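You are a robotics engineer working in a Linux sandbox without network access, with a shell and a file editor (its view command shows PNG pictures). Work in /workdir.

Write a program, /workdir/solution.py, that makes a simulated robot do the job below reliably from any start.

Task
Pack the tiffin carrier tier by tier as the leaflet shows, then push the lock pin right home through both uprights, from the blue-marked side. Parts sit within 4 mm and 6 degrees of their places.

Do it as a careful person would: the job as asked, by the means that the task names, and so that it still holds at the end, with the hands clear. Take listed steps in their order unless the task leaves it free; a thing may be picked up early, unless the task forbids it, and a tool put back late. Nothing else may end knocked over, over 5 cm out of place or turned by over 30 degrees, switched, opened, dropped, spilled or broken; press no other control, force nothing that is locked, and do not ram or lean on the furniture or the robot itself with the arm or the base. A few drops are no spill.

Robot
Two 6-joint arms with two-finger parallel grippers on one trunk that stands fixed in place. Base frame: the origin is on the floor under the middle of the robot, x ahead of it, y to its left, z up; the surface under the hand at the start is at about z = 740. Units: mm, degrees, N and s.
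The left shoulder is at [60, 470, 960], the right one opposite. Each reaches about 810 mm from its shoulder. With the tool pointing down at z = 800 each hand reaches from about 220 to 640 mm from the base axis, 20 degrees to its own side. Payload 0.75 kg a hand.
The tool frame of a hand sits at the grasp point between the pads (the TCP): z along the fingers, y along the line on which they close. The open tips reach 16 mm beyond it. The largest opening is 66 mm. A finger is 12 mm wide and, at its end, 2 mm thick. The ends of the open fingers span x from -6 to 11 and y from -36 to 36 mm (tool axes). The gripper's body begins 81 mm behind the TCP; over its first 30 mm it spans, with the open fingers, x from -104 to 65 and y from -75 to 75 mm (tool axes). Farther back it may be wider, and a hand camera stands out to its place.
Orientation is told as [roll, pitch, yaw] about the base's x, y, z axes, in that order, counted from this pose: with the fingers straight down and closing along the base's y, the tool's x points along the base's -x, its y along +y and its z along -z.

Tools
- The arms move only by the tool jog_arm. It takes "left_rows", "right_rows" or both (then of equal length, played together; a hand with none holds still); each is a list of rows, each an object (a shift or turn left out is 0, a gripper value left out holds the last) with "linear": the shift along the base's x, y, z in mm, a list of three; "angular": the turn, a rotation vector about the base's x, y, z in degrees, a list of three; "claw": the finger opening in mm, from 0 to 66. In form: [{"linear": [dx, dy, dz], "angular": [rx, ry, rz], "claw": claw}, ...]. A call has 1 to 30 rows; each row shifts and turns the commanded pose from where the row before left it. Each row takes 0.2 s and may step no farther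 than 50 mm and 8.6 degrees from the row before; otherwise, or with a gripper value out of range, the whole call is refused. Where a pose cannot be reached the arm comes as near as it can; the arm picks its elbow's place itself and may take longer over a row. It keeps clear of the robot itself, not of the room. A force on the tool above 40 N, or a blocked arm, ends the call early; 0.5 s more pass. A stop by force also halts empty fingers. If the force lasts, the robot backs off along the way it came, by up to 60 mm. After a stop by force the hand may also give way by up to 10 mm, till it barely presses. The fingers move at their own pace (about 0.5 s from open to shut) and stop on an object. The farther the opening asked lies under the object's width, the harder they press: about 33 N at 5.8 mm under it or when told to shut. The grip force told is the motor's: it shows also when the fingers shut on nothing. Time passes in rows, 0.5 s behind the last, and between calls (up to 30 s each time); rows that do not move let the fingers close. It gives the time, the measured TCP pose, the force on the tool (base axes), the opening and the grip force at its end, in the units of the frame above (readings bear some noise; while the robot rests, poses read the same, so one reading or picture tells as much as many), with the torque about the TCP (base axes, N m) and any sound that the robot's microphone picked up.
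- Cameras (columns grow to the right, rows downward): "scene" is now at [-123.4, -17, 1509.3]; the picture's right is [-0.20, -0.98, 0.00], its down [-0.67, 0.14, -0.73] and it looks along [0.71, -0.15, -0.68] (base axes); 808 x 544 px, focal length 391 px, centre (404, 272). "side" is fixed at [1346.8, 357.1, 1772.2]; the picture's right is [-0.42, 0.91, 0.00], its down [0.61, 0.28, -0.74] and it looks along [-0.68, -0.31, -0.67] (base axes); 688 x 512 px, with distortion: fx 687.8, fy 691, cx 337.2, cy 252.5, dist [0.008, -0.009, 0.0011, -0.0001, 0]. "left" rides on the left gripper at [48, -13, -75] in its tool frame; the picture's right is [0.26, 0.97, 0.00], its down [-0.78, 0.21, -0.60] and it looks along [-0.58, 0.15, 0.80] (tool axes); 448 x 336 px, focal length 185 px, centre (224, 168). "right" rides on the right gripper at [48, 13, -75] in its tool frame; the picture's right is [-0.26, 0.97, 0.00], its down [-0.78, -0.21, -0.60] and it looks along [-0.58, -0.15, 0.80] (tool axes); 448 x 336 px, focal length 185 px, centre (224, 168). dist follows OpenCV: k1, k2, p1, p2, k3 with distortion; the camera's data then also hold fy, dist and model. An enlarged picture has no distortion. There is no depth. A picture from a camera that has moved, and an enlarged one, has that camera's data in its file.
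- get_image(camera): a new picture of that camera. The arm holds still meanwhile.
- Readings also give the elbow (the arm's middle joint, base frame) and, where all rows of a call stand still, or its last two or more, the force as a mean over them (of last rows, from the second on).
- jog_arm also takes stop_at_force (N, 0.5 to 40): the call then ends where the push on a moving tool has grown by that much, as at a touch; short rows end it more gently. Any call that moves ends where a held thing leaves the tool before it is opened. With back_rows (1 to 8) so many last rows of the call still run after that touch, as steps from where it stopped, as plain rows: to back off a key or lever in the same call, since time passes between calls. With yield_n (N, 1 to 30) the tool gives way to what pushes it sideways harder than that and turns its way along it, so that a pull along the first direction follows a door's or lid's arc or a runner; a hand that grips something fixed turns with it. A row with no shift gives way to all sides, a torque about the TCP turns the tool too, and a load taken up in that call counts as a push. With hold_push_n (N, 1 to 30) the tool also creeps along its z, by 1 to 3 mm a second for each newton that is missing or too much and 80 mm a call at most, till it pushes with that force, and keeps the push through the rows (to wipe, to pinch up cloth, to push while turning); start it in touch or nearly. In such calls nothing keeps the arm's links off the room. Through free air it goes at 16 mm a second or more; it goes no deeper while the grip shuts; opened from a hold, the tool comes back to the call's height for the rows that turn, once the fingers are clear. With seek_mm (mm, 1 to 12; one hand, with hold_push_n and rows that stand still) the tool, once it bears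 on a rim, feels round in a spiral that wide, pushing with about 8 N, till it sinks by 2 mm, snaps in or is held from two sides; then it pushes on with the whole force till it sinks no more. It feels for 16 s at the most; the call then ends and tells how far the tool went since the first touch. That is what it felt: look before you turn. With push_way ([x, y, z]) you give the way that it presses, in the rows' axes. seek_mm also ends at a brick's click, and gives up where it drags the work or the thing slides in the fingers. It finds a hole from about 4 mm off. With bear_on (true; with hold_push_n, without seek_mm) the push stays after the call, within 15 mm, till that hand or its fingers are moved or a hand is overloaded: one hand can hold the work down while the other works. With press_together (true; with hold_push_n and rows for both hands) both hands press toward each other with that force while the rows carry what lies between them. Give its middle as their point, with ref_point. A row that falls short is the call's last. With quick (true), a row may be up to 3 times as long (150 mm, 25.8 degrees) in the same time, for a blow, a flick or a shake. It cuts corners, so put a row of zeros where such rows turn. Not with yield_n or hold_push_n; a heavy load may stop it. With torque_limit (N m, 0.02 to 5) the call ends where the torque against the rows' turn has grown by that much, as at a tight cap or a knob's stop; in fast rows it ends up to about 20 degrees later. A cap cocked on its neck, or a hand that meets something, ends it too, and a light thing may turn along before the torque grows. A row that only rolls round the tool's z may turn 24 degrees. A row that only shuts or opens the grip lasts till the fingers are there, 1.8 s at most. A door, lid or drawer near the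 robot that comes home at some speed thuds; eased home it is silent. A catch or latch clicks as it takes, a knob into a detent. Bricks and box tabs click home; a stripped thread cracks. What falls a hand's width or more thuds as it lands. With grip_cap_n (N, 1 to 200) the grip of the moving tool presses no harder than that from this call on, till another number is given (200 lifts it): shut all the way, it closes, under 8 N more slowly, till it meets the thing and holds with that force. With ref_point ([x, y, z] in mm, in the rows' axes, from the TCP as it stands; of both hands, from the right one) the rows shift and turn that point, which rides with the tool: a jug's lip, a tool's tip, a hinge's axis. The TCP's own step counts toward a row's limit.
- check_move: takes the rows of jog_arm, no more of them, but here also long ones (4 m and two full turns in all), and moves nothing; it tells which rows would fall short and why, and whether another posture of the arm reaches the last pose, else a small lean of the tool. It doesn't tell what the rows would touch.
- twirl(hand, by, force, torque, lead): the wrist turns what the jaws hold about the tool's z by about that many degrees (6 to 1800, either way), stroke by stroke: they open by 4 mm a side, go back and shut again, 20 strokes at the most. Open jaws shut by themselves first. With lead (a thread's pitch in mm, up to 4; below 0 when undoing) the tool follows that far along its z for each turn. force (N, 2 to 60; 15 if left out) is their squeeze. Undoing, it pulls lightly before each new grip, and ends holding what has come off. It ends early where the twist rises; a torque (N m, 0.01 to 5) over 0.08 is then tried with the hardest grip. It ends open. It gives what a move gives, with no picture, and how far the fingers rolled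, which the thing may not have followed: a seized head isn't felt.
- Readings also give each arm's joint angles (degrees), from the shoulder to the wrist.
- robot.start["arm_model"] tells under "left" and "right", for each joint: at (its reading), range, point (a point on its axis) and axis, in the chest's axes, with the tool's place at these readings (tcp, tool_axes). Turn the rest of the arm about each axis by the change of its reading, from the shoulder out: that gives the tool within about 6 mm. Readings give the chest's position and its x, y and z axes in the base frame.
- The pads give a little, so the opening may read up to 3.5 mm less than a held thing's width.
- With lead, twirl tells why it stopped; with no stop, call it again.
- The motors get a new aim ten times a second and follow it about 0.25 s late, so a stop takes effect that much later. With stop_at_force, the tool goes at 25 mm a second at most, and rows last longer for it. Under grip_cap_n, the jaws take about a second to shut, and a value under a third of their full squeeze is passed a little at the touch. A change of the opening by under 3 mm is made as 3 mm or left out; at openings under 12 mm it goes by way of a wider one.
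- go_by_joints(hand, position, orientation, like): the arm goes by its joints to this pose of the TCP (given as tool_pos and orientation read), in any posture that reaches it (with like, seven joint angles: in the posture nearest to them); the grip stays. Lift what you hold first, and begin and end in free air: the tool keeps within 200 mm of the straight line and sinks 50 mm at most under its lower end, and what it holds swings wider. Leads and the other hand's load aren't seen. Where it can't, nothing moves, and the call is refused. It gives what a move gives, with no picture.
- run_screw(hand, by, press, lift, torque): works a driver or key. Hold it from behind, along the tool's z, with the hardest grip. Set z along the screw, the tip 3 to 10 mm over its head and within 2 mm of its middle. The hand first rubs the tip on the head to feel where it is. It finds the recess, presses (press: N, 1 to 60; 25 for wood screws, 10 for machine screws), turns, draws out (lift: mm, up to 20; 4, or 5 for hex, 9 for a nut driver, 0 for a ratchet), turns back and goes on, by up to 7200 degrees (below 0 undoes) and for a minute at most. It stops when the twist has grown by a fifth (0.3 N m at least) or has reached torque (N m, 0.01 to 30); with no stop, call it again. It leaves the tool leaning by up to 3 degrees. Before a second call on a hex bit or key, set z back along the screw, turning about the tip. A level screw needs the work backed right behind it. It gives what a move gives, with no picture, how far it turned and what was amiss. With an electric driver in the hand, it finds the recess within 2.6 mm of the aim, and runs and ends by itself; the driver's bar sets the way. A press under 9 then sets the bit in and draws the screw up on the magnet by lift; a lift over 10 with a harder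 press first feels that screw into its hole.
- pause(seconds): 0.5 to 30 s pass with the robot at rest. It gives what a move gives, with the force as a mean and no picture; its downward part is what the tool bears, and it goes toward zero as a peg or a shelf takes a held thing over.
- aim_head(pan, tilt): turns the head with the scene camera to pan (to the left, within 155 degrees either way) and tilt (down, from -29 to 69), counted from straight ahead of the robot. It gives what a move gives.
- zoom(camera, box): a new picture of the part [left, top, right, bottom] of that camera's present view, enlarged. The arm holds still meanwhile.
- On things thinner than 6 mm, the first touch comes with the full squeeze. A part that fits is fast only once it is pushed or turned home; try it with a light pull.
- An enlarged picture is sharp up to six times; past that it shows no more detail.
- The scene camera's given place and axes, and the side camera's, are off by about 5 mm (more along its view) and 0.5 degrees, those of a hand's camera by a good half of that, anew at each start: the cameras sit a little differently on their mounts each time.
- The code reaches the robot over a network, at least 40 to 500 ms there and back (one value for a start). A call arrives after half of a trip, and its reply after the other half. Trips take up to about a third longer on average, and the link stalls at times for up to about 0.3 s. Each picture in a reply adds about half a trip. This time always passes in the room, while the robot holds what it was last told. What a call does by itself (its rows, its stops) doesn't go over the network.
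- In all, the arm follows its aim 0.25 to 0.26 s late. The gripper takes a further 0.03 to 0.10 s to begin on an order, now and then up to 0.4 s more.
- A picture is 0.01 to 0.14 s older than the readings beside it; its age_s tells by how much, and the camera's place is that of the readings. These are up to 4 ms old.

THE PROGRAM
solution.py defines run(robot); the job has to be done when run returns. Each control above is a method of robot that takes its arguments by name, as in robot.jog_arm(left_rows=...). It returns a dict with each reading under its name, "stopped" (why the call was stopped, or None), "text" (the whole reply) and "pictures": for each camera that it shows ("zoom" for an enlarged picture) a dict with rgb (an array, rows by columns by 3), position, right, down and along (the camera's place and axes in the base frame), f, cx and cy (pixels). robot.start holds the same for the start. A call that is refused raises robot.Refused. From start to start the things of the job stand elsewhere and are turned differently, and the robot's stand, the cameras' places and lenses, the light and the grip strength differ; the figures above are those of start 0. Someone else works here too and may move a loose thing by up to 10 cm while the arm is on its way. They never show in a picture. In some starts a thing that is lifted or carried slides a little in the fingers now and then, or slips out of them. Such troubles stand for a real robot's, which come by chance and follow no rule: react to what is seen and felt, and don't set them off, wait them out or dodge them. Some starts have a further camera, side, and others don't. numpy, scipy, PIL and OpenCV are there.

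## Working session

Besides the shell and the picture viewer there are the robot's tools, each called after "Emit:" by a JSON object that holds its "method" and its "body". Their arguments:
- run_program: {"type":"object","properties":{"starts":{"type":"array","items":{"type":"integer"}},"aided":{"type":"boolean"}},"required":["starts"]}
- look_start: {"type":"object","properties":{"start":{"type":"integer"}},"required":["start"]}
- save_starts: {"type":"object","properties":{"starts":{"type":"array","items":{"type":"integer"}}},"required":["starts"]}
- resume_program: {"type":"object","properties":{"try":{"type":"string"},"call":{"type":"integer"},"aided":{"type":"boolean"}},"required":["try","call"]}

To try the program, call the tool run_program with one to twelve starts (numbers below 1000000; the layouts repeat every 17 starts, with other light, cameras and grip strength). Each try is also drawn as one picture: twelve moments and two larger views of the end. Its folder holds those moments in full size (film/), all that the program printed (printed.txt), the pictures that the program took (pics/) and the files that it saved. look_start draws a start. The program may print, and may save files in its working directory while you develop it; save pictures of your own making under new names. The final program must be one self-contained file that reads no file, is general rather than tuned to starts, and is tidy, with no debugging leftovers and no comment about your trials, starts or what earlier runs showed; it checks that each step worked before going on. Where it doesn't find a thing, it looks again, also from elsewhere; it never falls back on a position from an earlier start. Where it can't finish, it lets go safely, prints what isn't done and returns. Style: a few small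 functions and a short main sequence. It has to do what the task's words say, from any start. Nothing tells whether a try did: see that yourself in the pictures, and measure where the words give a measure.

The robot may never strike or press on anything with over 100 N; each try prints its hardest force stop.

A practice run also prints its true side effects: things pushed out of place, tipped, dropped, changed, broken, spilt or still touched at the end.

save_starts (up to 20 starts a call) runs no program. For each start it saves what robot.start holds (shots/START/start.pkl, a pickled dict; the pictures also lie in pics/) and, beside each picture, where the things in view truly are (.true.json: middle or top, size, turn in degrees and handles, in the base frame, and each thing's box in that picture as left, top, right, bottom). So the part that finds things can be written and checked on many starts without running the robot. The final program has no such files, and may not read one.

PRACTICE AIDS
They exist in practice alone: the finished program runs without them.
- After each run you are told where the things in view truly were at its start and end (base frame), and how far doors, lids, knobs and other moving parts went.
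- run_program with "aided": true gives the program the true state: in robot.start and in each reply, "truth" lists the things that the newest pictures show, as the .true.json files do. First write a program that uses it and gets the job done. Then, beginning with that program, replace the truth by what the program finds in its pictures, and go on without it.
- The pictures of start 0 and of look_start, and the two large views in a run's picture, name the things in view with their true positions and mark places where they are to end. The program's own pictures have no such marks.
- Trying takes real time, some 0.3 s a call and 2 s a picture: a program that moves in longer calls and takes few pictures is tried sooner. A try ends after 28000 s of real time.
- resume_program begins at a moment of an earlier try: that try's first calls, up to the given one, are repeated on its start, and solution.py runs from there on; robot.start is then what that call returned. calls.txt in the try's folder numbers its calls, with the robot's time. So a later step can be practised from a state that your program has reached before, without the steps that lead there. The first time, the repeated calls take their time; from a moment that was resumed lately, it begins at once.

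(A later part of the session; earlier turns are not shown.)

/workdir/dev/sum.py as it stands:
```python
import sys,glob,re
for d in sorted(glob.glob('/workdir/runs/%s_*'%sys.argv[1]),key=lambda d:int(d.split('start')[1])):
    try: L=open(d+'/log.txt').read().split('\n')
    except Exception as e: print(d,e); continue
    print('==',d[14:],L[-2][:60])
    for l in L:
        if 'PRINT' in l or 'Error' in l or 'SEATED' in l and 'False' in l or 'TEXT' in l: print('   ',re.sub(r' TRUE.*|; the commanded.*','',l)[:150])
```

Emit:
{"method": "run_program", "body": {"starts": [124,125,126,127,128,129,130,131,132,134,135,150], "aided": true}}

```text
start 124: the program ran to its end; ended at 1271 s after 736 calls; force stops 0; side effects: none; picture: runs/043_start124/film.png
truly, at the start (base frame, mm): tiffin frame middle [457.0, 74.0, 829.0], turned -19.0 degrees; green tier middle [360.0, 295.0, 773.0], turned 42.0 degrees; rice box middle [623.0, 105.0, 757.0], turned -74.0 degrees; rice box middle [689.0, -343.0, 757.0], turned 141.0 degrees; yellow tier middle [368.0, 440.0, 773.0], turned -48.0 degrees; chutney pot middle [316.0, -75.0, 757.0], turned -37.0 degrees; chutney pot middle [435.0, -169.0, 766.0], turned -88.0 degrees; chutney pot middle [437.0, -241.0, 766.0], turned -88.0 degrees; chutney pot middle [490.0, -448.0, 757.0], turned 171.0 degrees; red tier middle [514.0, 432.0, 773.0], turned 42.0 degrees; curry box middle [512.0, -133.0, 766.0], turned -89.0 degrees; curry box middle [528.0, -328.0, 766.0], turned 66.0 degrees; tiffin lid middle [506.0, 286.0, 762.0], turned -93.0 degrees; lock pin middle [372.0, -208.0, 761.0], turned 94.0 degrees; tier board middle [437.0, 363.0, 744.0], turned -93.0 degrees; pot board middle [484.0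, -203.0, 750.0], turned -88.0 degrees
truly, at the end (base frame, mm): tiffin frame middle [355.0, 4.0, 829.0], turned -120.0 degrees; green tier middle [356.0, 4.0, 768.0], turned -120.0 degrees; rice box middle [331.0, 20.0, 767.0], turned 61.0 degrees; rice box middle [382.0, -10.0, 767.0], turned -120.0 degrees; yellow tier middle [356.0, 4.0, 811.0], turned -120.0 degrees; chutney pot middle [364.0, -30.0, 810.0], turned -66.0 degrees; chutney pot middle [323.0, -5.0, 810.0], turned 94.0 degrees; chutney pot middle [390.0, 13.0, 810.0], turned -89.0 degrees; chutney pot middle [345.0, 36.0, 810.0], turned -97.0 degrees; red tier middle [355.0, 3.0, 854.0], turned -120.0 degrees; curry box middle [330.0, 18.0, 853.0], turned 60.0 degrees; curry box middle [381.0, -9.0, 853.0], turned -120.0 degrees; tiffin lid middle [355.0, 4.0, 886.0], turned -138.0 degrees; lock pin middle [352.0, -1.0, 903.0], turned -175.0 degrees
302 Looking again: the rice box is not under the hand
736 The carrier is packed and locked.

start 125: the program ran to its end; ended at 1564 s after 772 calls; force stops 0; side effects: none; picture: runs/043_start125/film.png
truly, at the start (base frame, mm): tiffin frame middle [512.0, 31.0, 829.0], turned 62.0 degrees; green tier middle [347.0, 286.0, 773.0], turned 42.0 degrees; rice box middle [534.0, -151.0, 766.0], turned -90.0 degrees; rice box middle [636.0, -326.0, 757.0], turned 0.0 degrees; yellow tier middle [355.0, 432.0, 773.0], turned -48.0 degrees; chutney pot middle [346.0, -70.0, 762.0], turned 166.0 degrees; chutney pot middle [377.0, -184.0, 766.0], turned -90.0 degrees; chutney pot middle [377.0, -256.0, 766.0], turned -90.0 degrees; chutney pot middle [403.0, -426.0, 757.0], turned 97.0 degrees; red tier middle [501.0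, 423.0, 773.0], turned 42.0 degrees; curry box middle [454.0, -151.0, 766.0], turned -90.0 degrees; curry box middle [508.0, -393.0, 763.0], turned 84.0 degrees; tiffin lid middle [542.0, 215.0, 762.0], turned -107.0 degrees; lock pin middle [313.0, -222.0, 761.0], turned 93.0 degrees; pot board middle [425.0, -220.0, 750.0], turned -90.0 degrees; tier board middle [424.0, 354.0, 744.0], turned -93.0 degrees
truly, at the end (base frame, mm): tiffin frame middle [299.0, 54.0, 829.0], turned -90.0 degrees; green tier middle [299.0, 54.0, 768.0], turned -89.0 degrees; rice box middle [271.0, 54.0, 767.0], turned 91.0 degrees; rice box middle [328.0, 54.0, 767.0], turned -89.0 degrees; yellow tier middle [299.0, 54.0, 811.0], turned -90.0 degrees; chutney pot middle [275.0, 30.0, 810.0], turned 31.0 degrees; chutney pot middle [275.0, 78.0, 810.0], turned -16.0 degrees; chutney pot middle [323.0, 79.0, 810.0], turned -60.0 degrees; chutney pot middle [322.0, 31.0, 810.0], turned 83.0 degrees; red tier middle [298.0, 54.0, 854.0], turned -90.0 degrees; curry box middle [327.0, 53.0, 853.0], turned -90.0 degrees; curry box middle [269.0, 53.0, 853.0], turned 90.0 degrees; tiffin lid middle [299.0, 53.0, 886.0], turned -122.0 degrees; lock pin middle [299.0, 48.0, 903.0], turned -125.0 degrees
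230 Looking again: the right arm was stopped: stopped in row 6 (right hand): the held thing left the tool; the commanded pose is now the measured one
772 The carrier is packed and locked.

start 126: the program ran to its end; ended at 1410 s after 725 calls; force stops 0; side effects: none; picture: runs/043_start126/film.png
truly, at the start (base frame, mm): tiffin frame middle [547.0, -54.0, 829.0], turned 81.0 degrees; green tier middle [402.0, 187.0, 773.0], turned 45.0 degrees; rice box middle [633.0, -288.0, 764.0], turned -4.0 degrees; rice box middle [597.0, -379.0, 766.0], turned -25.0 degrees; yellow tier middle [402.0, 333.0, 773.0], turned -45.0 degrees; chutney pot middle [602.0, -176.0, 764.0], turned -120.0 degrees; chutney pot middle [427.0, -284.0, 766.0], turned -90.0 degrees; chutney pot middle [471.0, -351.0, 766.0], turned -155.0 degrees; chutney pot middle [378.0, -503.0, 757.0], turned 81.0 degrees; red tier middle [548.0, 333.0, 773.0], turned 45.0 degrees; curry box middle [504.0, -251.0, 766.0], turned -90.0 degrees; curry box middle [493.0, -501.0, 762.0], turned -87.0 degrees; tiffin lid middle [548.0, 187.0, 762.0], turned -90.0 degrees; lock pin middle [363.0, -322.0, 761.0], turned 87.0 degrees; pot board middle [475.0, -320.0, 750.0], turned -90.0 degrees; tier board middle [475.0, 260.0, 744.0], turned -90.0 degrees
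truly, at the end (base frame, mm): tiffin frame middle [355.0, -70.0, 829.0], turned -120.0 degrees; green tier middle [355.0, -70.0, 768.0], turned -120.0 degrees; rice box middle [329.0, -55.0, 767.0], turned 60.0 degrees; rice box middle [380.0, -85.0, 767.0], turned -120.0 degrees; yellow tier middle [354.0, -70.0, 811.0], turned -120.0 degrees; chutney pot middle [322.0, -78.0, 810.0], turned 48.0 degrees; chutney pot middle [347.0, -37.0, 810.0], turned -28.0 degrees; chutney pot middle [388.0, -62.0, 810.0], turned -154.0 degrees; chutney pot middle [361.0, -103.0, 810.0], turned -71.0 degrees; red tier middle [355.0, -71.0, 854.0], turned -120.0 degrees; curry box middle [330.0, -55.0, 853.0], turned 60.0 degrees; curry box middle [381.0, -85.0, 853.0], turned -120.0 degrees; tiffin lid middle [356.0, -71.0, 886.0], turned -102.0 degrees; lock pin middle [351.0, -75.0, 903.0], turned -152.0 degrees
616 Looking again: the lid is not under the hand
725 The carrier is packed and locked.

start 127: the program ran to its end; ended at 1136 s after 717 calls; force stops 0; side effects: none; picture: runs/043_start127/film.png
truly, at the start (base frame, mm): tiffin frame middle [552.0, 31.0, 829.0], turned 98.0 degrees; green tier middle [393.0, 276.0, 773.0], turned 47.0 degrees; rice box middle [379.0, 33.0, 757.0], turned 50.0 degrees; rice box middle [608.0, -312.0, 766.0], turned -56.0 degrees; yellow tier middle [387.0, 422.0, 773.0], turned -43.0 degrees; chutney pot middle [298.0, -249.0, 757.0], turned -2.0 degrees; chutney pot middle [427.0, -184.0, 766.0], turned -90.0 degrees; chutney pot middle [465.0, -261.0, 766.0], turned -62.0 degrees; chutney pot middle [421.0, -418.0, 757.0], turned 4.0 degrees; red tier middle [533.0, 429.0, 773.0], turned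 47.0 degrees; curry box middle [504.0, -151.0, 766.0], turned -90.0 degrees; curry box middle [532.0, -424.0, 757.0], turned 167.0 degrees; tiffin lid middle [539.0, 282.0, 762.0], turned -88.0 degrees; lock pin middle [363.0, -222.0, 761.0], turned 91.0 degrees; pot board middle [475.0, -220.0, 750.0], turned -90.0 degrees; tier board middle [463.0, 353.0, 744.0], turned -88.0 degrees
truly, at the end (base frame, mm): tiffin frame middle [357.0, -13.0, 829.0], turned -119.0 degrees; green tier middle [358.0, -13.0, 768.0], turned -119.0 degrees; rice box middle [333.0, 1.0, 767.0], turned 61.0 degrees; rice box middle [383.0, -27.0, 767.0], turned -120.0 degrees; yellow tier middle [357.0, -13.0, 811.0], turned -119.0 degrees; chutney pot middle [365.0, -47.0, 810.0], turned -92.0 degrees; chutney pot middle [389.0, -4.0, 810.0], turned -91.0 degrees; chutney pot middle [324.0, -23.0, 810.0], turned 132.0 degrees; chutney pot middle [348.0, 19.0, 810.0], turned 95.0 degrees; red tier middle [356.0, -14.0, 854.0], turned -119.0 degrees; curry box middle [331.0, 1.0, 853.0], turned 60.0 degrees; curry box middle [382.0, -27.0, 853.0], turned -119.0 degrees; tiffin lid middle [357.0, -14.0, 886.0], turned -132.0 degrees; lock pin middle [355.0, -18.0, 903.0], turned -148.0 degrees
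717 The carrier is packed and locked.

start 128: the program ran to its end; ended at 1088 s after 614 calls; force stops 0; side effects: none; picture: runs/043_start128/film.png
truly, at the start (base frame, mm): tiffin frame middle [453.0, -14.0, 829.0], turned 13.0 degrees; green tier middle [351.0, 189.0, 773.0], turned 43.0 degrees; rice box middle [563.0, -181.0, 766.0], turned 141.0 degrees; rice box middle [537.0, -369.0, 766.0], turned -87.0 degrees; yellow tier middle [355.0, 335.0, 773.0], turned -47.0 degrees; chutney pot middle [697.0, -396.0, 757.0], turned 24.0 degrees; chutney pot middle [375.0, -272.0, 766.0], turned -87.0 degrees; chutney pot middle [378.0, -344.0, 766.0], turned -87.0 degrees; chutney pot middle [378.0, -205.0, 766.0], turned 65.0 degrees; red tier middle [501.0, 331.0, 773.0], turned 43.0 degrees; curry box middle [450.0, -235.0, 766.0], turned -87.0 degrees; curry box middle [330.0, -503.0, 757.0], turned -175.0 degrees; tiffin lid middle [497.0, 184.0, 762.0], turned -92.0 degrees; lock pin middle [312.0, -313.0, 761.0], turned 95.0 degrees; pot board middle [424.0, -305.0, 750.0], turned -87.0 degrees; tier board middle [426.0, 260.0, 744.0], turned -92.0 degrees
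truly, at the end (base frame, mm): tiffin frame middle [316.0, -59.0, 829.0], turned -90.0 degrees; green tier middle [317.0, -58.0, 768.0], turned -90.0 degrees; rice box middle [288.0, -59.0, 767.0], turned 89.0 degrees; rice box middle [345.0, -58.0, 767.0], turned -90.0 degrees; yellow tier middle [317.0, -58.0, 811.0], turned -90.0 degrees; chutney pot middle [292.0, -83.0, 810.0], turned -111.0 degrees; chutney pot middle [294.0, -35.0, 810.0], turned 3.0 degrees; chutney pot middle [340.0, -82.0, 810.0], turned -147.0 degrees; chutney pot middle [340.0, -34.0, 810.0], turned 96.0 degrees; red tier middle [317.0, -59.0, 854.0], turned -90.0 degrees; curry box middle [347.0, -59.0, 853.0], turned -90.0 degrees; curry box middle [289.0, -59.0, 853.0], turned 90.0 degrees; tiffin lid middle [317.0, -59.0, 886.0], turned -121.0 degrees; lock pin middle [317.0, -64.0, 903.0], turned -114.0 degrees
379 Looking again: the chutney pot is not under the hand
614 The carrier is packed and locked.

start 129: the program ran to its end; ended at 1501 s after 767 calls; force stops 0; side effects: none; picture: runs/043_start129/film.png
truly, at the start (base frame, mm): tiffin frame middle [560.0, -58.0, 829.0], turned 146.0 degrees; green tier middle [376.0, 166.0, 773.0], turned 169.0 degrees; rice box middle [370.0, -151.0, 757.0], turned 177.0 degrees; rice box middle [645.0, -438.0, 762.0], turned -51.0 degrees; yellow tier middle [349.0, 342.0, 773.0], turned 89.0 degrees; chutney pot middle [363.0, 8.0, 757.0], turned -20.0 degrees; chutney pot middle [417.0, -306.0, 766.0], turned 178.0 degrees; chutney pot middle [495.0, -369.0, 766.0], turned 1.0 degrees; chutney pot middle [344.0, -498.0, 757.0], turned 127.0 degrees; red tier middle [554.0, 330.0, 773.0], turned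 40.0 degrees; curry box middle [504.0, -251.0, 766.0], turned -90.0 degrees; curry box middle [512.0, -494.0, 762.0], turned 96.0 degrees; tiffin lid middle [540.0, 185.0, 762.0], turned -95.0 degrees; lock pin middle [363.0, -322.0, 761.0], turned 91.0 degrees; pot board middle [475.0, -320.0, 750.0], turned -90.0 degrees; tier board middle [475.0, 265.0, 744.0], turned -95.0 degrees
truly, at the end (base frame, mm): tiffin frame middle [358.0, -37.0, 829.0], turned -120.0 degrees; green tier middle [358.0, -37.0, 768.0], turned 61.0 degrees; rice box middle [333.0, -22.0, 767.0], turned 61.0 degrees; rice box middle [383.0, -51.0, 767.0], turned -119.0 degrees; yellow tier middle [358.0, -36.0, 811.0], turned 60.0 degrees; chutney pot middle [367.0, -69.0, 810.0], turned 151.0 degrees; chutney pot middle [349.0, -4.0, 810.0], turned -122.0 degrees; chutney pot middle [391.0, -28.0, 810.0], turned 15.0 degrees; chutney pot middle [325.0, -45.0, 810.0], turned -63.0 degrees; red tier middle [358.0, -37.0, 854.0], turned -120.0 degrees; curry box middle [383.0, -51.0, 853.0], turned -120.0 degrees; curry box middle [333.0, -22.0, 853.0], turned 59.0 degrees; tiffin lid middle [358.0, -37.0, 886.0], turned -126.0 degrees; lock pin middle [356.0, -42.0, 903.0], turned -153.0 degrees
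767 The carrier is packed and locked.

start 130: the program ran to its end; ended at 1291 s after 761 calls; force stops 0; side effects: none; picture: runs/043_start130/film.png
truly, at the start (base frame, mm): tiffin frame middle [435.0, 51.0, 829.0], turned 164.0 degrees; green tier middle [351.0, 246.0, 773.0], turned 42.0 degrees; rice box middle [534.0, -201.0, 766.0], turned -90.0 degrees; rice box middle [534.0, -339.0, 766.0], turned -90.0 degrees; yellow tier middle [360.0, 392.0, 773.0], turned -48.0 degrees; chutney pot middle [578.0, -57.0, 757.0], turned -75.0 degrees; chutney pot middle [377.0, -234.0, 766.0], turned -90.0 degrees; chutney pot middle [377.0, -306.0, 766.0], turned -90.0 degrees; chutney pot middle [686.0, -359.0, 757.0], turned -97.0 degrees; red tier middle [506.0, 383.0, 773.0], turned 42.0 degrees; curry box middle [454.0, -201.0, 766.0], turned -90.0 degrees; curry box middle [372.0, -468.0, 757.0], turned 173.0 degrees; tiffin lid middle [497.0, 237.0, 762.0], turned -93.0 degrees; lock pin middle [313.0, -272.0, 761.0], turned 93.0 degrees; pot board middle [425.0, -270.0, 750.0], turned -90.0 degrees; tier board middle [429.0, 315.0, 744.0], turned -93.0 degrees
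truly, at the end (base frame, mm): tiffin frame middle [331.0, -11.0, 829.0], turned -116.0 degrees; green tier middle [331.0, -11.0, 768.0], turned -116.0 degrees; rice box middle [305.0, 2.0, 767.0], turned 64.0 degrees; rice box middle [357.0, -23.0, 767.0], turned -116.0 degrees; yellow tier middle [331.0, -10.0, 811.0], turned -116.0 degrees; chutney pot middle [299.0, -22.0, 810.0], turned -86.0 degrees; chutney pot middle [321.0, 21.0, 810.0], turned -26.0 degrees; chutney pot middle [362.0, 0.0, 810.0], turned -75.0 degrees; chutney pot middle [342.0, -43.0, 810.0], turned 176.0 degrees; red tier middle [332.0, -10.0, 854.0], turned -116.0 degrees; curry box middle [359.0, -24.0, 853.0], turned -116.0 degrees; curry box middle [305.0, 2.0, 853.0], turned 64.0 degrees; tiffin lid middle [332.0, -10.0, 886.0], turned -120.0 degrees; lock pin middle [328.0, -16.0, 903.0], turned -26.0 degrees
346 Looking again: the chutney pot is not under the hand
427 Looking again: the chutney pot is not seated
493 Looking again: the right arm was stopped: stopped in row 16 (right hand): the held thing left the tool; the commanded pose is now the measured one
642 Looking again: the right arm was stopped: stopped in row 9 (right hand): the held thing left the tool; the commanded pose is now the measured one
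761 The carrier is packed and locked.

start 131: the program ran to its end; ended at 1239 s after 778 calls; force stops 0; side effects: none; picture: runs/043_start131/film.png
truly, at the start (base frame, mm): tiffin frame middle [552.0, 115.0, 829.0], turned 178.0 degrees; green tier middle [388.0, 299.0, 773.0], turned -100.0 degrees; rice box middle [417.0, -23.0, 765.0], turned 93.0 degrees; rice box middle [637.0, -304.0, 763.0], turned -22.0 degrees; yellow tier middle [397.0, 548.0, 773.0], turned -86.0 degrees; chutney pot middle [419.0, 120.0, 757.0], turned -89.0 degrees; chutney pot middle [427.0, -134.0, 766.0], turned -90.0 degrees; chutney pot middle [427.0, -206.0, 766.0], turned -90.0 degrees; chutney pot middle [453.0, -389.0, 757.0], turned 29.0 degrees; red tier middle [589.0, 478.0, 773.0], turned 41.0 degrees; curry box middle [504.0, -101.0, 766.0], turned -90.0 degrees; curry box middle [504.0, -239.0, 766.0], turned -90.0 degrees; tiffin lid middle [578.0, 332.0, 762.0], turned -94.0 degrees; lock pin middle [363.0, -172.0, 761.0], turned 95.0 degrees; pot board middle [475.0, -170.0, 750.0], turned -90.0 degrees; tier board middle [511.0, 411.0, 744.0], turned -94.0 degrees
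truly, at the end (base frame, mm): tiffin frame middle [349.0, 41.0, 829.0], turned -120.0 degrees; green tier middle [350.0, 41.0, 768.0], turned -120.0 degrees; rice box middle [324.0, 55.0, 767.0], turned 61.0 degrees; rice box middle [375.0, 26.0, 767.0], turned -120.0 degrees; yellow tier middle [350.0, 40.0, 811.0], turned 60.0 degrees; chutney pot middle [359.0, 8.0, 810.0], turned -130.0 degrees; chutney pot middle [382.0, 49.0, 810.0], turned -105.0 degrees; chutney pot middle [316.0, 31.0, 810.0], turned 106.0 degrees; chutney pot middle [341.0, 73.0, 810.0], turned 101.0 degrees; red tier middle [349.0, 41.0, 854.0], turned -120.0 degrees; curry box middle [324.0, 55.0, 853.0], turned 59.0 degrees; curry box middle [375.0, 28.0, 853.0], turned -120.0 degrees; tiffin lid middle [350.0, 41.0, 886.0], turned -139.0 degrees; lock pin middle [345.0, 36.0, 903.0], turned -153.0 degrees
616 Looking again: the curry box cannot be lined up
778 The carrier is packed and locked.

start 132: the program ran to its end; ended at 999 s after 601 calls; force stops 0; side effects: none; picture: runs/043_start132/film.png
truly, at the start (base frame, mm): tiffin frame middle [461.0, 28.0, 829.0], turned -63.0 degrees; green tier middle [352.0, 237.0, 773.0], turned 45.0 degrees; rice box middle [566.0, -240.0, 766.0], turned -160.0 degrees; rice box middle [589.0, -360.0, 764.0], turned 175.0 degrees; yellow tier middle [352.0, 383.0, 773.0], turned -45.0 degrees; chutney pot middle [245.0, -249.0, 757.0], turned -11.0 degrees; chutney pot middle [377.0, -234.0, 766.0], turned -90.0 degrees; chutney pot middle [394.0, -312.0, 766.0], turned -180.0 degrees; chutney pot middle [332.0, -140.0, 766.0], turned -22.0 degrees; red tier middle [498.0, 383.0, 773.0], turned 45.0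 degrees; curry box middle [454.0, -201.0, 766.0], turned -90.0 degrees; curry box middle [454.0, -339.0, 766.0], turned -90.0 degrees; tiffin lid middle [498.0, 237.0, 762.0], turned -90.0 degrees; lock pin middle [313.0, -272.0, 761.0], turned 92.0 degrees; tier board middle [425.0, 310.0, 744.0], turned -90.0 degrees; pot board middle [425.0, -270.0, 750.0], turned -90.0 degrees
truly, at the end (base frame, mm): tiffin frame middle [333.0, -22.0, 829.0], turned -104.0 degrees; green tier middle [333.0, -21.0, 768.0], turned -104.0 degrees; rice box middle [361.0, -28.0, 767.0], turned -104.0 degrees; rice box middle [306.0, -16.0, 767.0], turned 76.0 degrees; yellow tier middle [334.0, -22.0, 811.0], turned -104.0 degrees; chutney pot middle [304.0, -40.0, 810.0], turned -87.0 degrees; chutney pot middle [363.0, -5.0, 810.0], turned -74.0 degrees; chutney pot middle [317.0, 7.0, 810.0], turned -107.0 degrees; chutney pot middle [351.0, -51.0, 810.0], turned -157.0 degrees; red tier middle [333.0, -22.0, 854.0], turned -104.0 degrees; curry box middle [305.0, -16.0, 853.0], turned 76.0 degrees; curry box middle [362.0, -30.0, 853.0], turned -104.0 degrees; tiffin lid middle [333.0, -22.0, 886.0], turned -134.0 degrees; lock pin middle [332.0, -28.0, 903.0], turned 167.0 degrees
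601 The carrier is packed and locked.

start 134: the program ran to its end; ended at 1232 s after 626 calls; force stops 0; side effects: none; picture: runs/043_start134/film.png
truly, at the start (base frame, mm): tiffin frame middle [440.0, 72.0, 829.0], turned 88.0 degrees; green tier middle [333.0, 275.0, 773.0], turned 48.0 degrees; rice box middle [562.0, -82.0, 766.0], turned -173.0 degrees; rice box middle [554.0, -368.0, 765.0], turned 79.0 degrees; yellow tier middle [264.0, 469.0, 773.0], turned -83.0 degrees; chutney pot middle [358.0, -401.0, 757.0], turned 15.0 degrees; chutney pot middle [377.0, -184.0, 766.0], turned -90.0 degrees; chutney pot middle [377.0, -256.0, 766.0], turned -90.0 degrees; chutney pot middle [274.0, -350.0, 763.0], turned 86.0 degrees; red tier middle [470.0, 429.0, 773.0], turned 48.0 degrees; curry box middle [454.0, -151.0, 766.0], turned -90.0 degrees; curry box middle [454.0, -289.0, 766.0], turned -90.0 degrees; tiffin lid middle [479.0, 283.0, 762.0], turned -87.0 degrees; lock pin middle [313.0, -222.0, 761.0], turned 93.0 degrees; pot board middle [425.0, -220.0, 750.0], turned -90.0 degrees; tier board middle [402.0, 352.0, 744.0], turned -87.0 degrees
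truly, at the end (base frame, mm): tiffin frame middle [310.0, 3.0, 829.0], turned -105.0 degrees; green tier middle [309.0, 3.0, 768.0], turned -106.0 degrees; rice box middle [338.0, -5.0, 767.0], turned -106.0 degrees; rice box middle [281.0, 11.0, 767.0], turned 74.0 degrees; yellow tier middle [311.0, 3.0, 811.0], turned 75.0 degrees; chutney pot middle [327.0, -25.0, 810.0], turned -120.0 degrees; chutney pot middle [340.0, 20.0, 810.0], turned -90.0 degrees; chutney pot middle [293.0, 33.0, 810.0], turned -30.0 degrees; chutney pot middle [281.0, -15.0, 810.0], turned 80.0 degrees; red tier middle [311.0, 4.0, 854.0], turned -105.0 degrees; curry box middle [339.0, -4.0, 853.0], turned -105.0 degrees; curry box middle [283.0, 11.0, 853.0], turned 75.0 degrees; tiffin lid middle [311.0, 3.0, 886.0], turned -87.0 degrees; lock pin middle [309.0, -2.0, 903.0], turned -152.0 degrees
626 The carrier is packed and locked.

start 135: the program ran to its end; ended at 1094 s after 670 calls; force stops 0; side effects: none; picture: runs/043_start135/film.png
truly, at the start (base frame, mm): tiffin frame middle [475.0, -98.0, 829.0], turned 83.0 degrees; green tier middle [373.0, 143.0, 773.0], turned 41.0 degrees; rice box middle [559.0, -283.0, 766.0], turned -47.0 degrees; rice box middle [494.0, -418.0, 766.0], turned -161.0 degrees; yellow tier middle [382.0, 289.0, 773.0], turned -49.0 degrees; chutney pot middle [350.0, -21.0, 757.0], turned 34.0 degrees; chutney pot middle [366.0, -315.0, 766.0], turned -155.0 degrees; chutney pot middle [389.0, -413.0, 766.0], turned 12.0 degrees; chutney pot middle [720.0, -375.0, 757.0], turned 79.0 degrees; red tier middle [528.0, 279.0, 773.0], turned 41.0 degrees; curry box middle [454.0, -301.0, 766.0], turned -90.0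 degrees; curry box middle [609.0, -576.0, 757.0], turned -156.0 degrees; tiffin lid middle [519.0, 133.0, 762.0], turned -94.0 degrees; lock pin middle [313.0, -372.0, 761.0], turned 90.0 degrees; tier board middle [450.0, 211.0, 744.0], turned -94.0 degrees; pot board middle [425.0, -370.0, 750.0], turned -90.0 degrees
truly, at the end (base frame, mm): tiffin frame middle [305.0, -67.0, 829.0], turned -89.0 degrees; green tier middle [305.0, -66.0, 768.0], turned -90.0 degrees; rice box middle [275.0, -66.0, 767.0], turned 90.0 degrees; rice box middle [334.0, -66.0, 767.0], turned -90.0 degrees; yellow tier middle [305.0, -66.0, 811.0], turned -90.0 degrees; chutney pot middle [328.0, -42.0, 810.0], turned 111.0 degrees; chutney pot middle [330.0, -91.0, 810.0], turned 130.0 degrees; chutney pot middle [282.0, -43.0, 810.0], turned 133.0 degrees; chutney pot middle [282.0, -91.0, 810.0], turned -86.0 degrees; red tier middle [306.0, -67.0, 854.0], turned -90.0 degrees; curry box middle [334.0, -66.0, 853.0], turned -89.0 degrees; curry box middle [276.0, -67.0, 853.0], turned 90.0 degrees; tiffin lid middle [306.0, -67.0, 886.0], turned -108.0 degrees; lock pin middle [306.0, -73.0, 903.0], turned -39.0 degrees
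670 The carrier is packed and locked.

start 150: the program ran to its end; ended at 1392 s after 763 calls; force stops 0; side effects: none; picture: runs/043_start150/film.png
truly, at the start (base frame, mm): tiffin frame middle [540.0, 52.0, 829.0], turned 91.0 degrees; green tier middle [399.0, 305.0, 773.0], turned 39.0 degrees; rice box middle [596.0, -146.0, 766.0], turned -90.0 degrees; rice box middle [597.0, -284.0, 766.0], turned -89.0 degrees; yellow tier middle [415.0, 450.0, 773.0], turned -51.0 degrees; chutney pot middle [328.0, 121.0, 757.0], turned -121.0 degrees; chutney pot middle [439.0, -180.0, 766.0], turned -89.0 degrees; chutney pot middle [439.0, -252.0, 766.0], turned -89.0 degrees; chutney pot middle [685.0, -284.0, 757.0], turned -174.0 degrees; red tier middle [560.0, 435.0, 773.0], turned 39.0 degrees; curry box middle [516.0, -147.0, 766.0], turned -89.0 degrees; curry box middle [392.0, -425.0, 757.0], turned -146.0 degrees; tiffin lid middle [544.0, 289.0, 762.0], turned -96.0 degrees; lock pin middle [375.0, -219.0, 761.0], turned 93.0 degrees; tier board middle [479.0, 370.0, 744.0], turned -96.0 degrees; pot board middle [487.0, -216.0, 750.0], turned -89.0 degrees
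truly, at the end (base frame, mm): tiffin frame middle [350.0, -13.0, 829.0], turned -105.0 degrees; green tier middle [350.0, -14.0, 768.0], turned -105.0 degrees; rice box middle [378.0, -20.0, 767.0], turned -105.0 degrees; rice box middle [320.0, -5.0, 767.0], turned 74.0 degrees; yellow tier middle [349.0, -15.0, 811.0], turned -106.0 degrees; chutney pot middle [367.0, -44.0, 810.0], turned -166.0 degrees; chutney pot middle [379.0, 2.0, 810.0], turned -90.0 degrees; chutney pot middle [334.0, 16.0, 810.0], turned -14.0 degrees; chutney pot middle [320.0, -32.0, 810.0], turned 20.0 degrees; red tier middle [350.0, -15.0, 854.0], turned -105.0 degrees; curry box middle [378.0, -21.0, 853.0], turned -106.0 degrees; curry box middle [321.0, -7.0, 853.0], turned 75.0 degrees; tiffin lid middle [349.0, -14.0, 886.0], turned -141.0 degrees; lock pin middle [348.0, -19.0, 903.0], turned -136.0 degrees
407 Looking again: the chutney pot is not seated
763 The carrier is packed and locked.
```

```bash
cd /workdir && cp -r src bak/src_043 2>/dev/null; wc -l src/*.py && cat build.sh && python3 dev/sum.py 043 | head -120
```

```text
  366 src/a_geometry.py
  392 src/b_vision.py
  204 src/c_arm.py
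  223 src/d_cell.py
  634 src/e_task.py
 1819 total
#!/bin/sh
cd /workdir; cat src/[a-e]_*.py > core.py
if [ "$1" = final ]; then cp core.py solution.py; else cat core.py dev/hook.py $1 > solution.py; fi
python3 -m py_compile solution.py && wc -l core.py
== 043_start124 736 1271 END real 1121 cpu 172
    302  465 PRINT Looking again: the rice box is not under the hand
    736 1271 PRINT The carrier is packed and locked.
== 043_start125 772 1563 END real 1298 cpu 224
    229  422 TEXT ['stopped in row 6 (right hand): the held thing left the tool
    230  424 PRINT Looking again: the right arm was stopped: stopped in row 6 (right hand): the held thing left the tool
    772 1563 PRINT The carrier is packed and locked.
== 043_start126 725 1409 END real 1145 cpu 161
    616 1195 PRINT Looking again: the lid is not under the hand
    725 1409 PRINT The carrier is packed and locked.
== 043_start127 717 1136 END real 1078 cpu 160
    717 1136 PRINT The carrier is packed and locked.
== 043_start128 614 1088 END real 1015 cpu 155
    379  663 PRINT Looking again: the chutney pot is not under the hand
    614 1088 PRINT The carrier is packed and locked.
== 043_start129 767 1501 END real 1183 cpu 177
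    767 1501 PRINT The carrier is packed and locked.
== 043_start130 761 1291 END real 1218 cpu 219
    346  550 PRINT Looking again: the chutney pot is not under the hand
    427  687 SEATED chutney pot False [ 1.  -2.6  0.4 -0.1  0.1  0. ]
    427  687 PRINT Looking again: the chutney pot is not seated
    492  805 TEXT ['stopped in row 16 (right hand): the held thing left the tool
    493  806 PRINT Looking again: the right arm was stopped: stopped in row 16 (right hand): the held thing left the tool
    641 1049 TEXT ['stopped in row 9 (right hand): the held thing left the tool
    642 1050 PRINT Looking again: the right arm was stopped: stopped in row 9 (right hand): the held thing left the tool
    761 1291 PRINT The carrier is packed and locked.
== 043_start131 778 1239 END real 1138 cpu 172
    616  974 PRINT Looking again: the curry box cannot be lined up
    778 1239 PRINT The carrier is packed and locked.
== 043_start132 601  999 END real 971 cpu 140
    601  999 PRINT The carrier is packed and locked.
== 043_start134 626 1231 END real 1012 cpu 141
    626 1231 PRINT The carrier is packed and locked.
== 043_start135 670 1094 END real 1032 cpu 153
    670 1094 PRINT The carrier is packed and locked.
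== 043_start150 763 1392 END real 1166 cpu 178
    407  701 SEATED chutney pot False [ 2.4 -0.7  0.3 -0.   0.4 -0. ]
    407  701 PRINT Looking again: the chutney pot is not seated
    763 1392 PRINT The carrier is packed and locked.
```

```bash
cd /workdir && cat dev/drift.py && cat dev/check.py
```

```text
import glob,re,numpy as np,sys
rows=[]
for d in sorted(glob.glob('runs/02[5-9]_start*')+glob.glob('runs/03[0-4]_start*')+glob.glob('runs/04*_start*')):
    try: L=open(d+'/log.txt').read().split('\n')
    except Exception: continue
    for kind in ('rice box','curry box','chutney pot'):
        first={}; last={}
        for l in L:
            if 'SEATED '+kind+' True' in l and 'TRUE [(' in l:
                T=eval(l.split('TRUE ')[1]); f=T[0]; a=np.radians(f[1]); R=np.array([[np.cos(a),np.sin(a)],[-np.sin(a),np.cos(a)]])
                bel=np.array(re.search(r'True \[(.*?)\]',l).group(1).split(),float)
                for p in T[1:]:
                    q=R@(np.array(p[0][:2])-f[0][:2]); t=24*np.sign(q) if 'pot' in kind else np.array([0,29.2*np.sign(q[1])])
                    if np.linalg.norm(q-t)>12: continue
                    k=tuple(t); first.setdefault(k,(q-t,np.linalg.norm(bel[:2]))); last[k]=q-t
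        for k in first: rows.append((np.linalg.norm(last[k]),np.linalg.norm(first[k][0]),first[k][1],np.linalg.norm(last[k]-first[k][0]),kind,d[5:]))
rows.sort(reverse=True)
print(len(rows))
for r in rows[:22]: print('last %.1f first %.1f believed %.1f drift %.1f'%r[:4],*r[4:])
for kind in ('box','pot'):
    v=np.array([r[:4] for r in rows if kind in r[4]]); print(kind,len(v),np.percentile(v,(50,90,99),axis=0).round(1).T.tolist())
import sys,numpy as np
# rows: start; then x y z yaw for frame, green, rice x2, yellow, pot x4, red, curry x2, lid, pin
N='frame green rice rice yellow pot pot pot pot red curry curry lid pin'.split()
Z=dict(green=768,rice=767,yellow=811,pot=810,red=854,curry=853,lid=886,pin=903)
for l in sys.stdin:
    if not l.strip(): continue
    s,r=l.split(':'); v=np.array([[float(x) for x in p.split()] for p in r.split(';')]); f=v[0]; a=np.radians(f[3]); R=np.array([[np.cos(a),np.sin(a)],[-np.sin(a),np.cos(a)]])
    worst=(0,''); wa=(0,'')
    for n,p in zip(N[1:],v[1:]):
        q=R@(p[:2]-f[:2]); d=(p[3]-f[3]+90)%180-90
        t={'rice':(0,29.2*np.sign(q[1])),'curry':(0,29.2*np.sign(q[1])),'pot':24*np.sign(q),'pin':(5.5,0)}.get(n,(0,0))
        e=np.linalg.norm(np.r_[q-t,p[2]-Z[n]]); worst=max(worst,(e,n))
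        if n not in('pot','lid','pin'): wa=max(wa,(abs(d),n))
        if n=='pin': pin=q
    print(s,'worst %.1f mm (%s), %.0f deg (%s); pin along %.1f'%(*worst,*wa,pin[0]))
```

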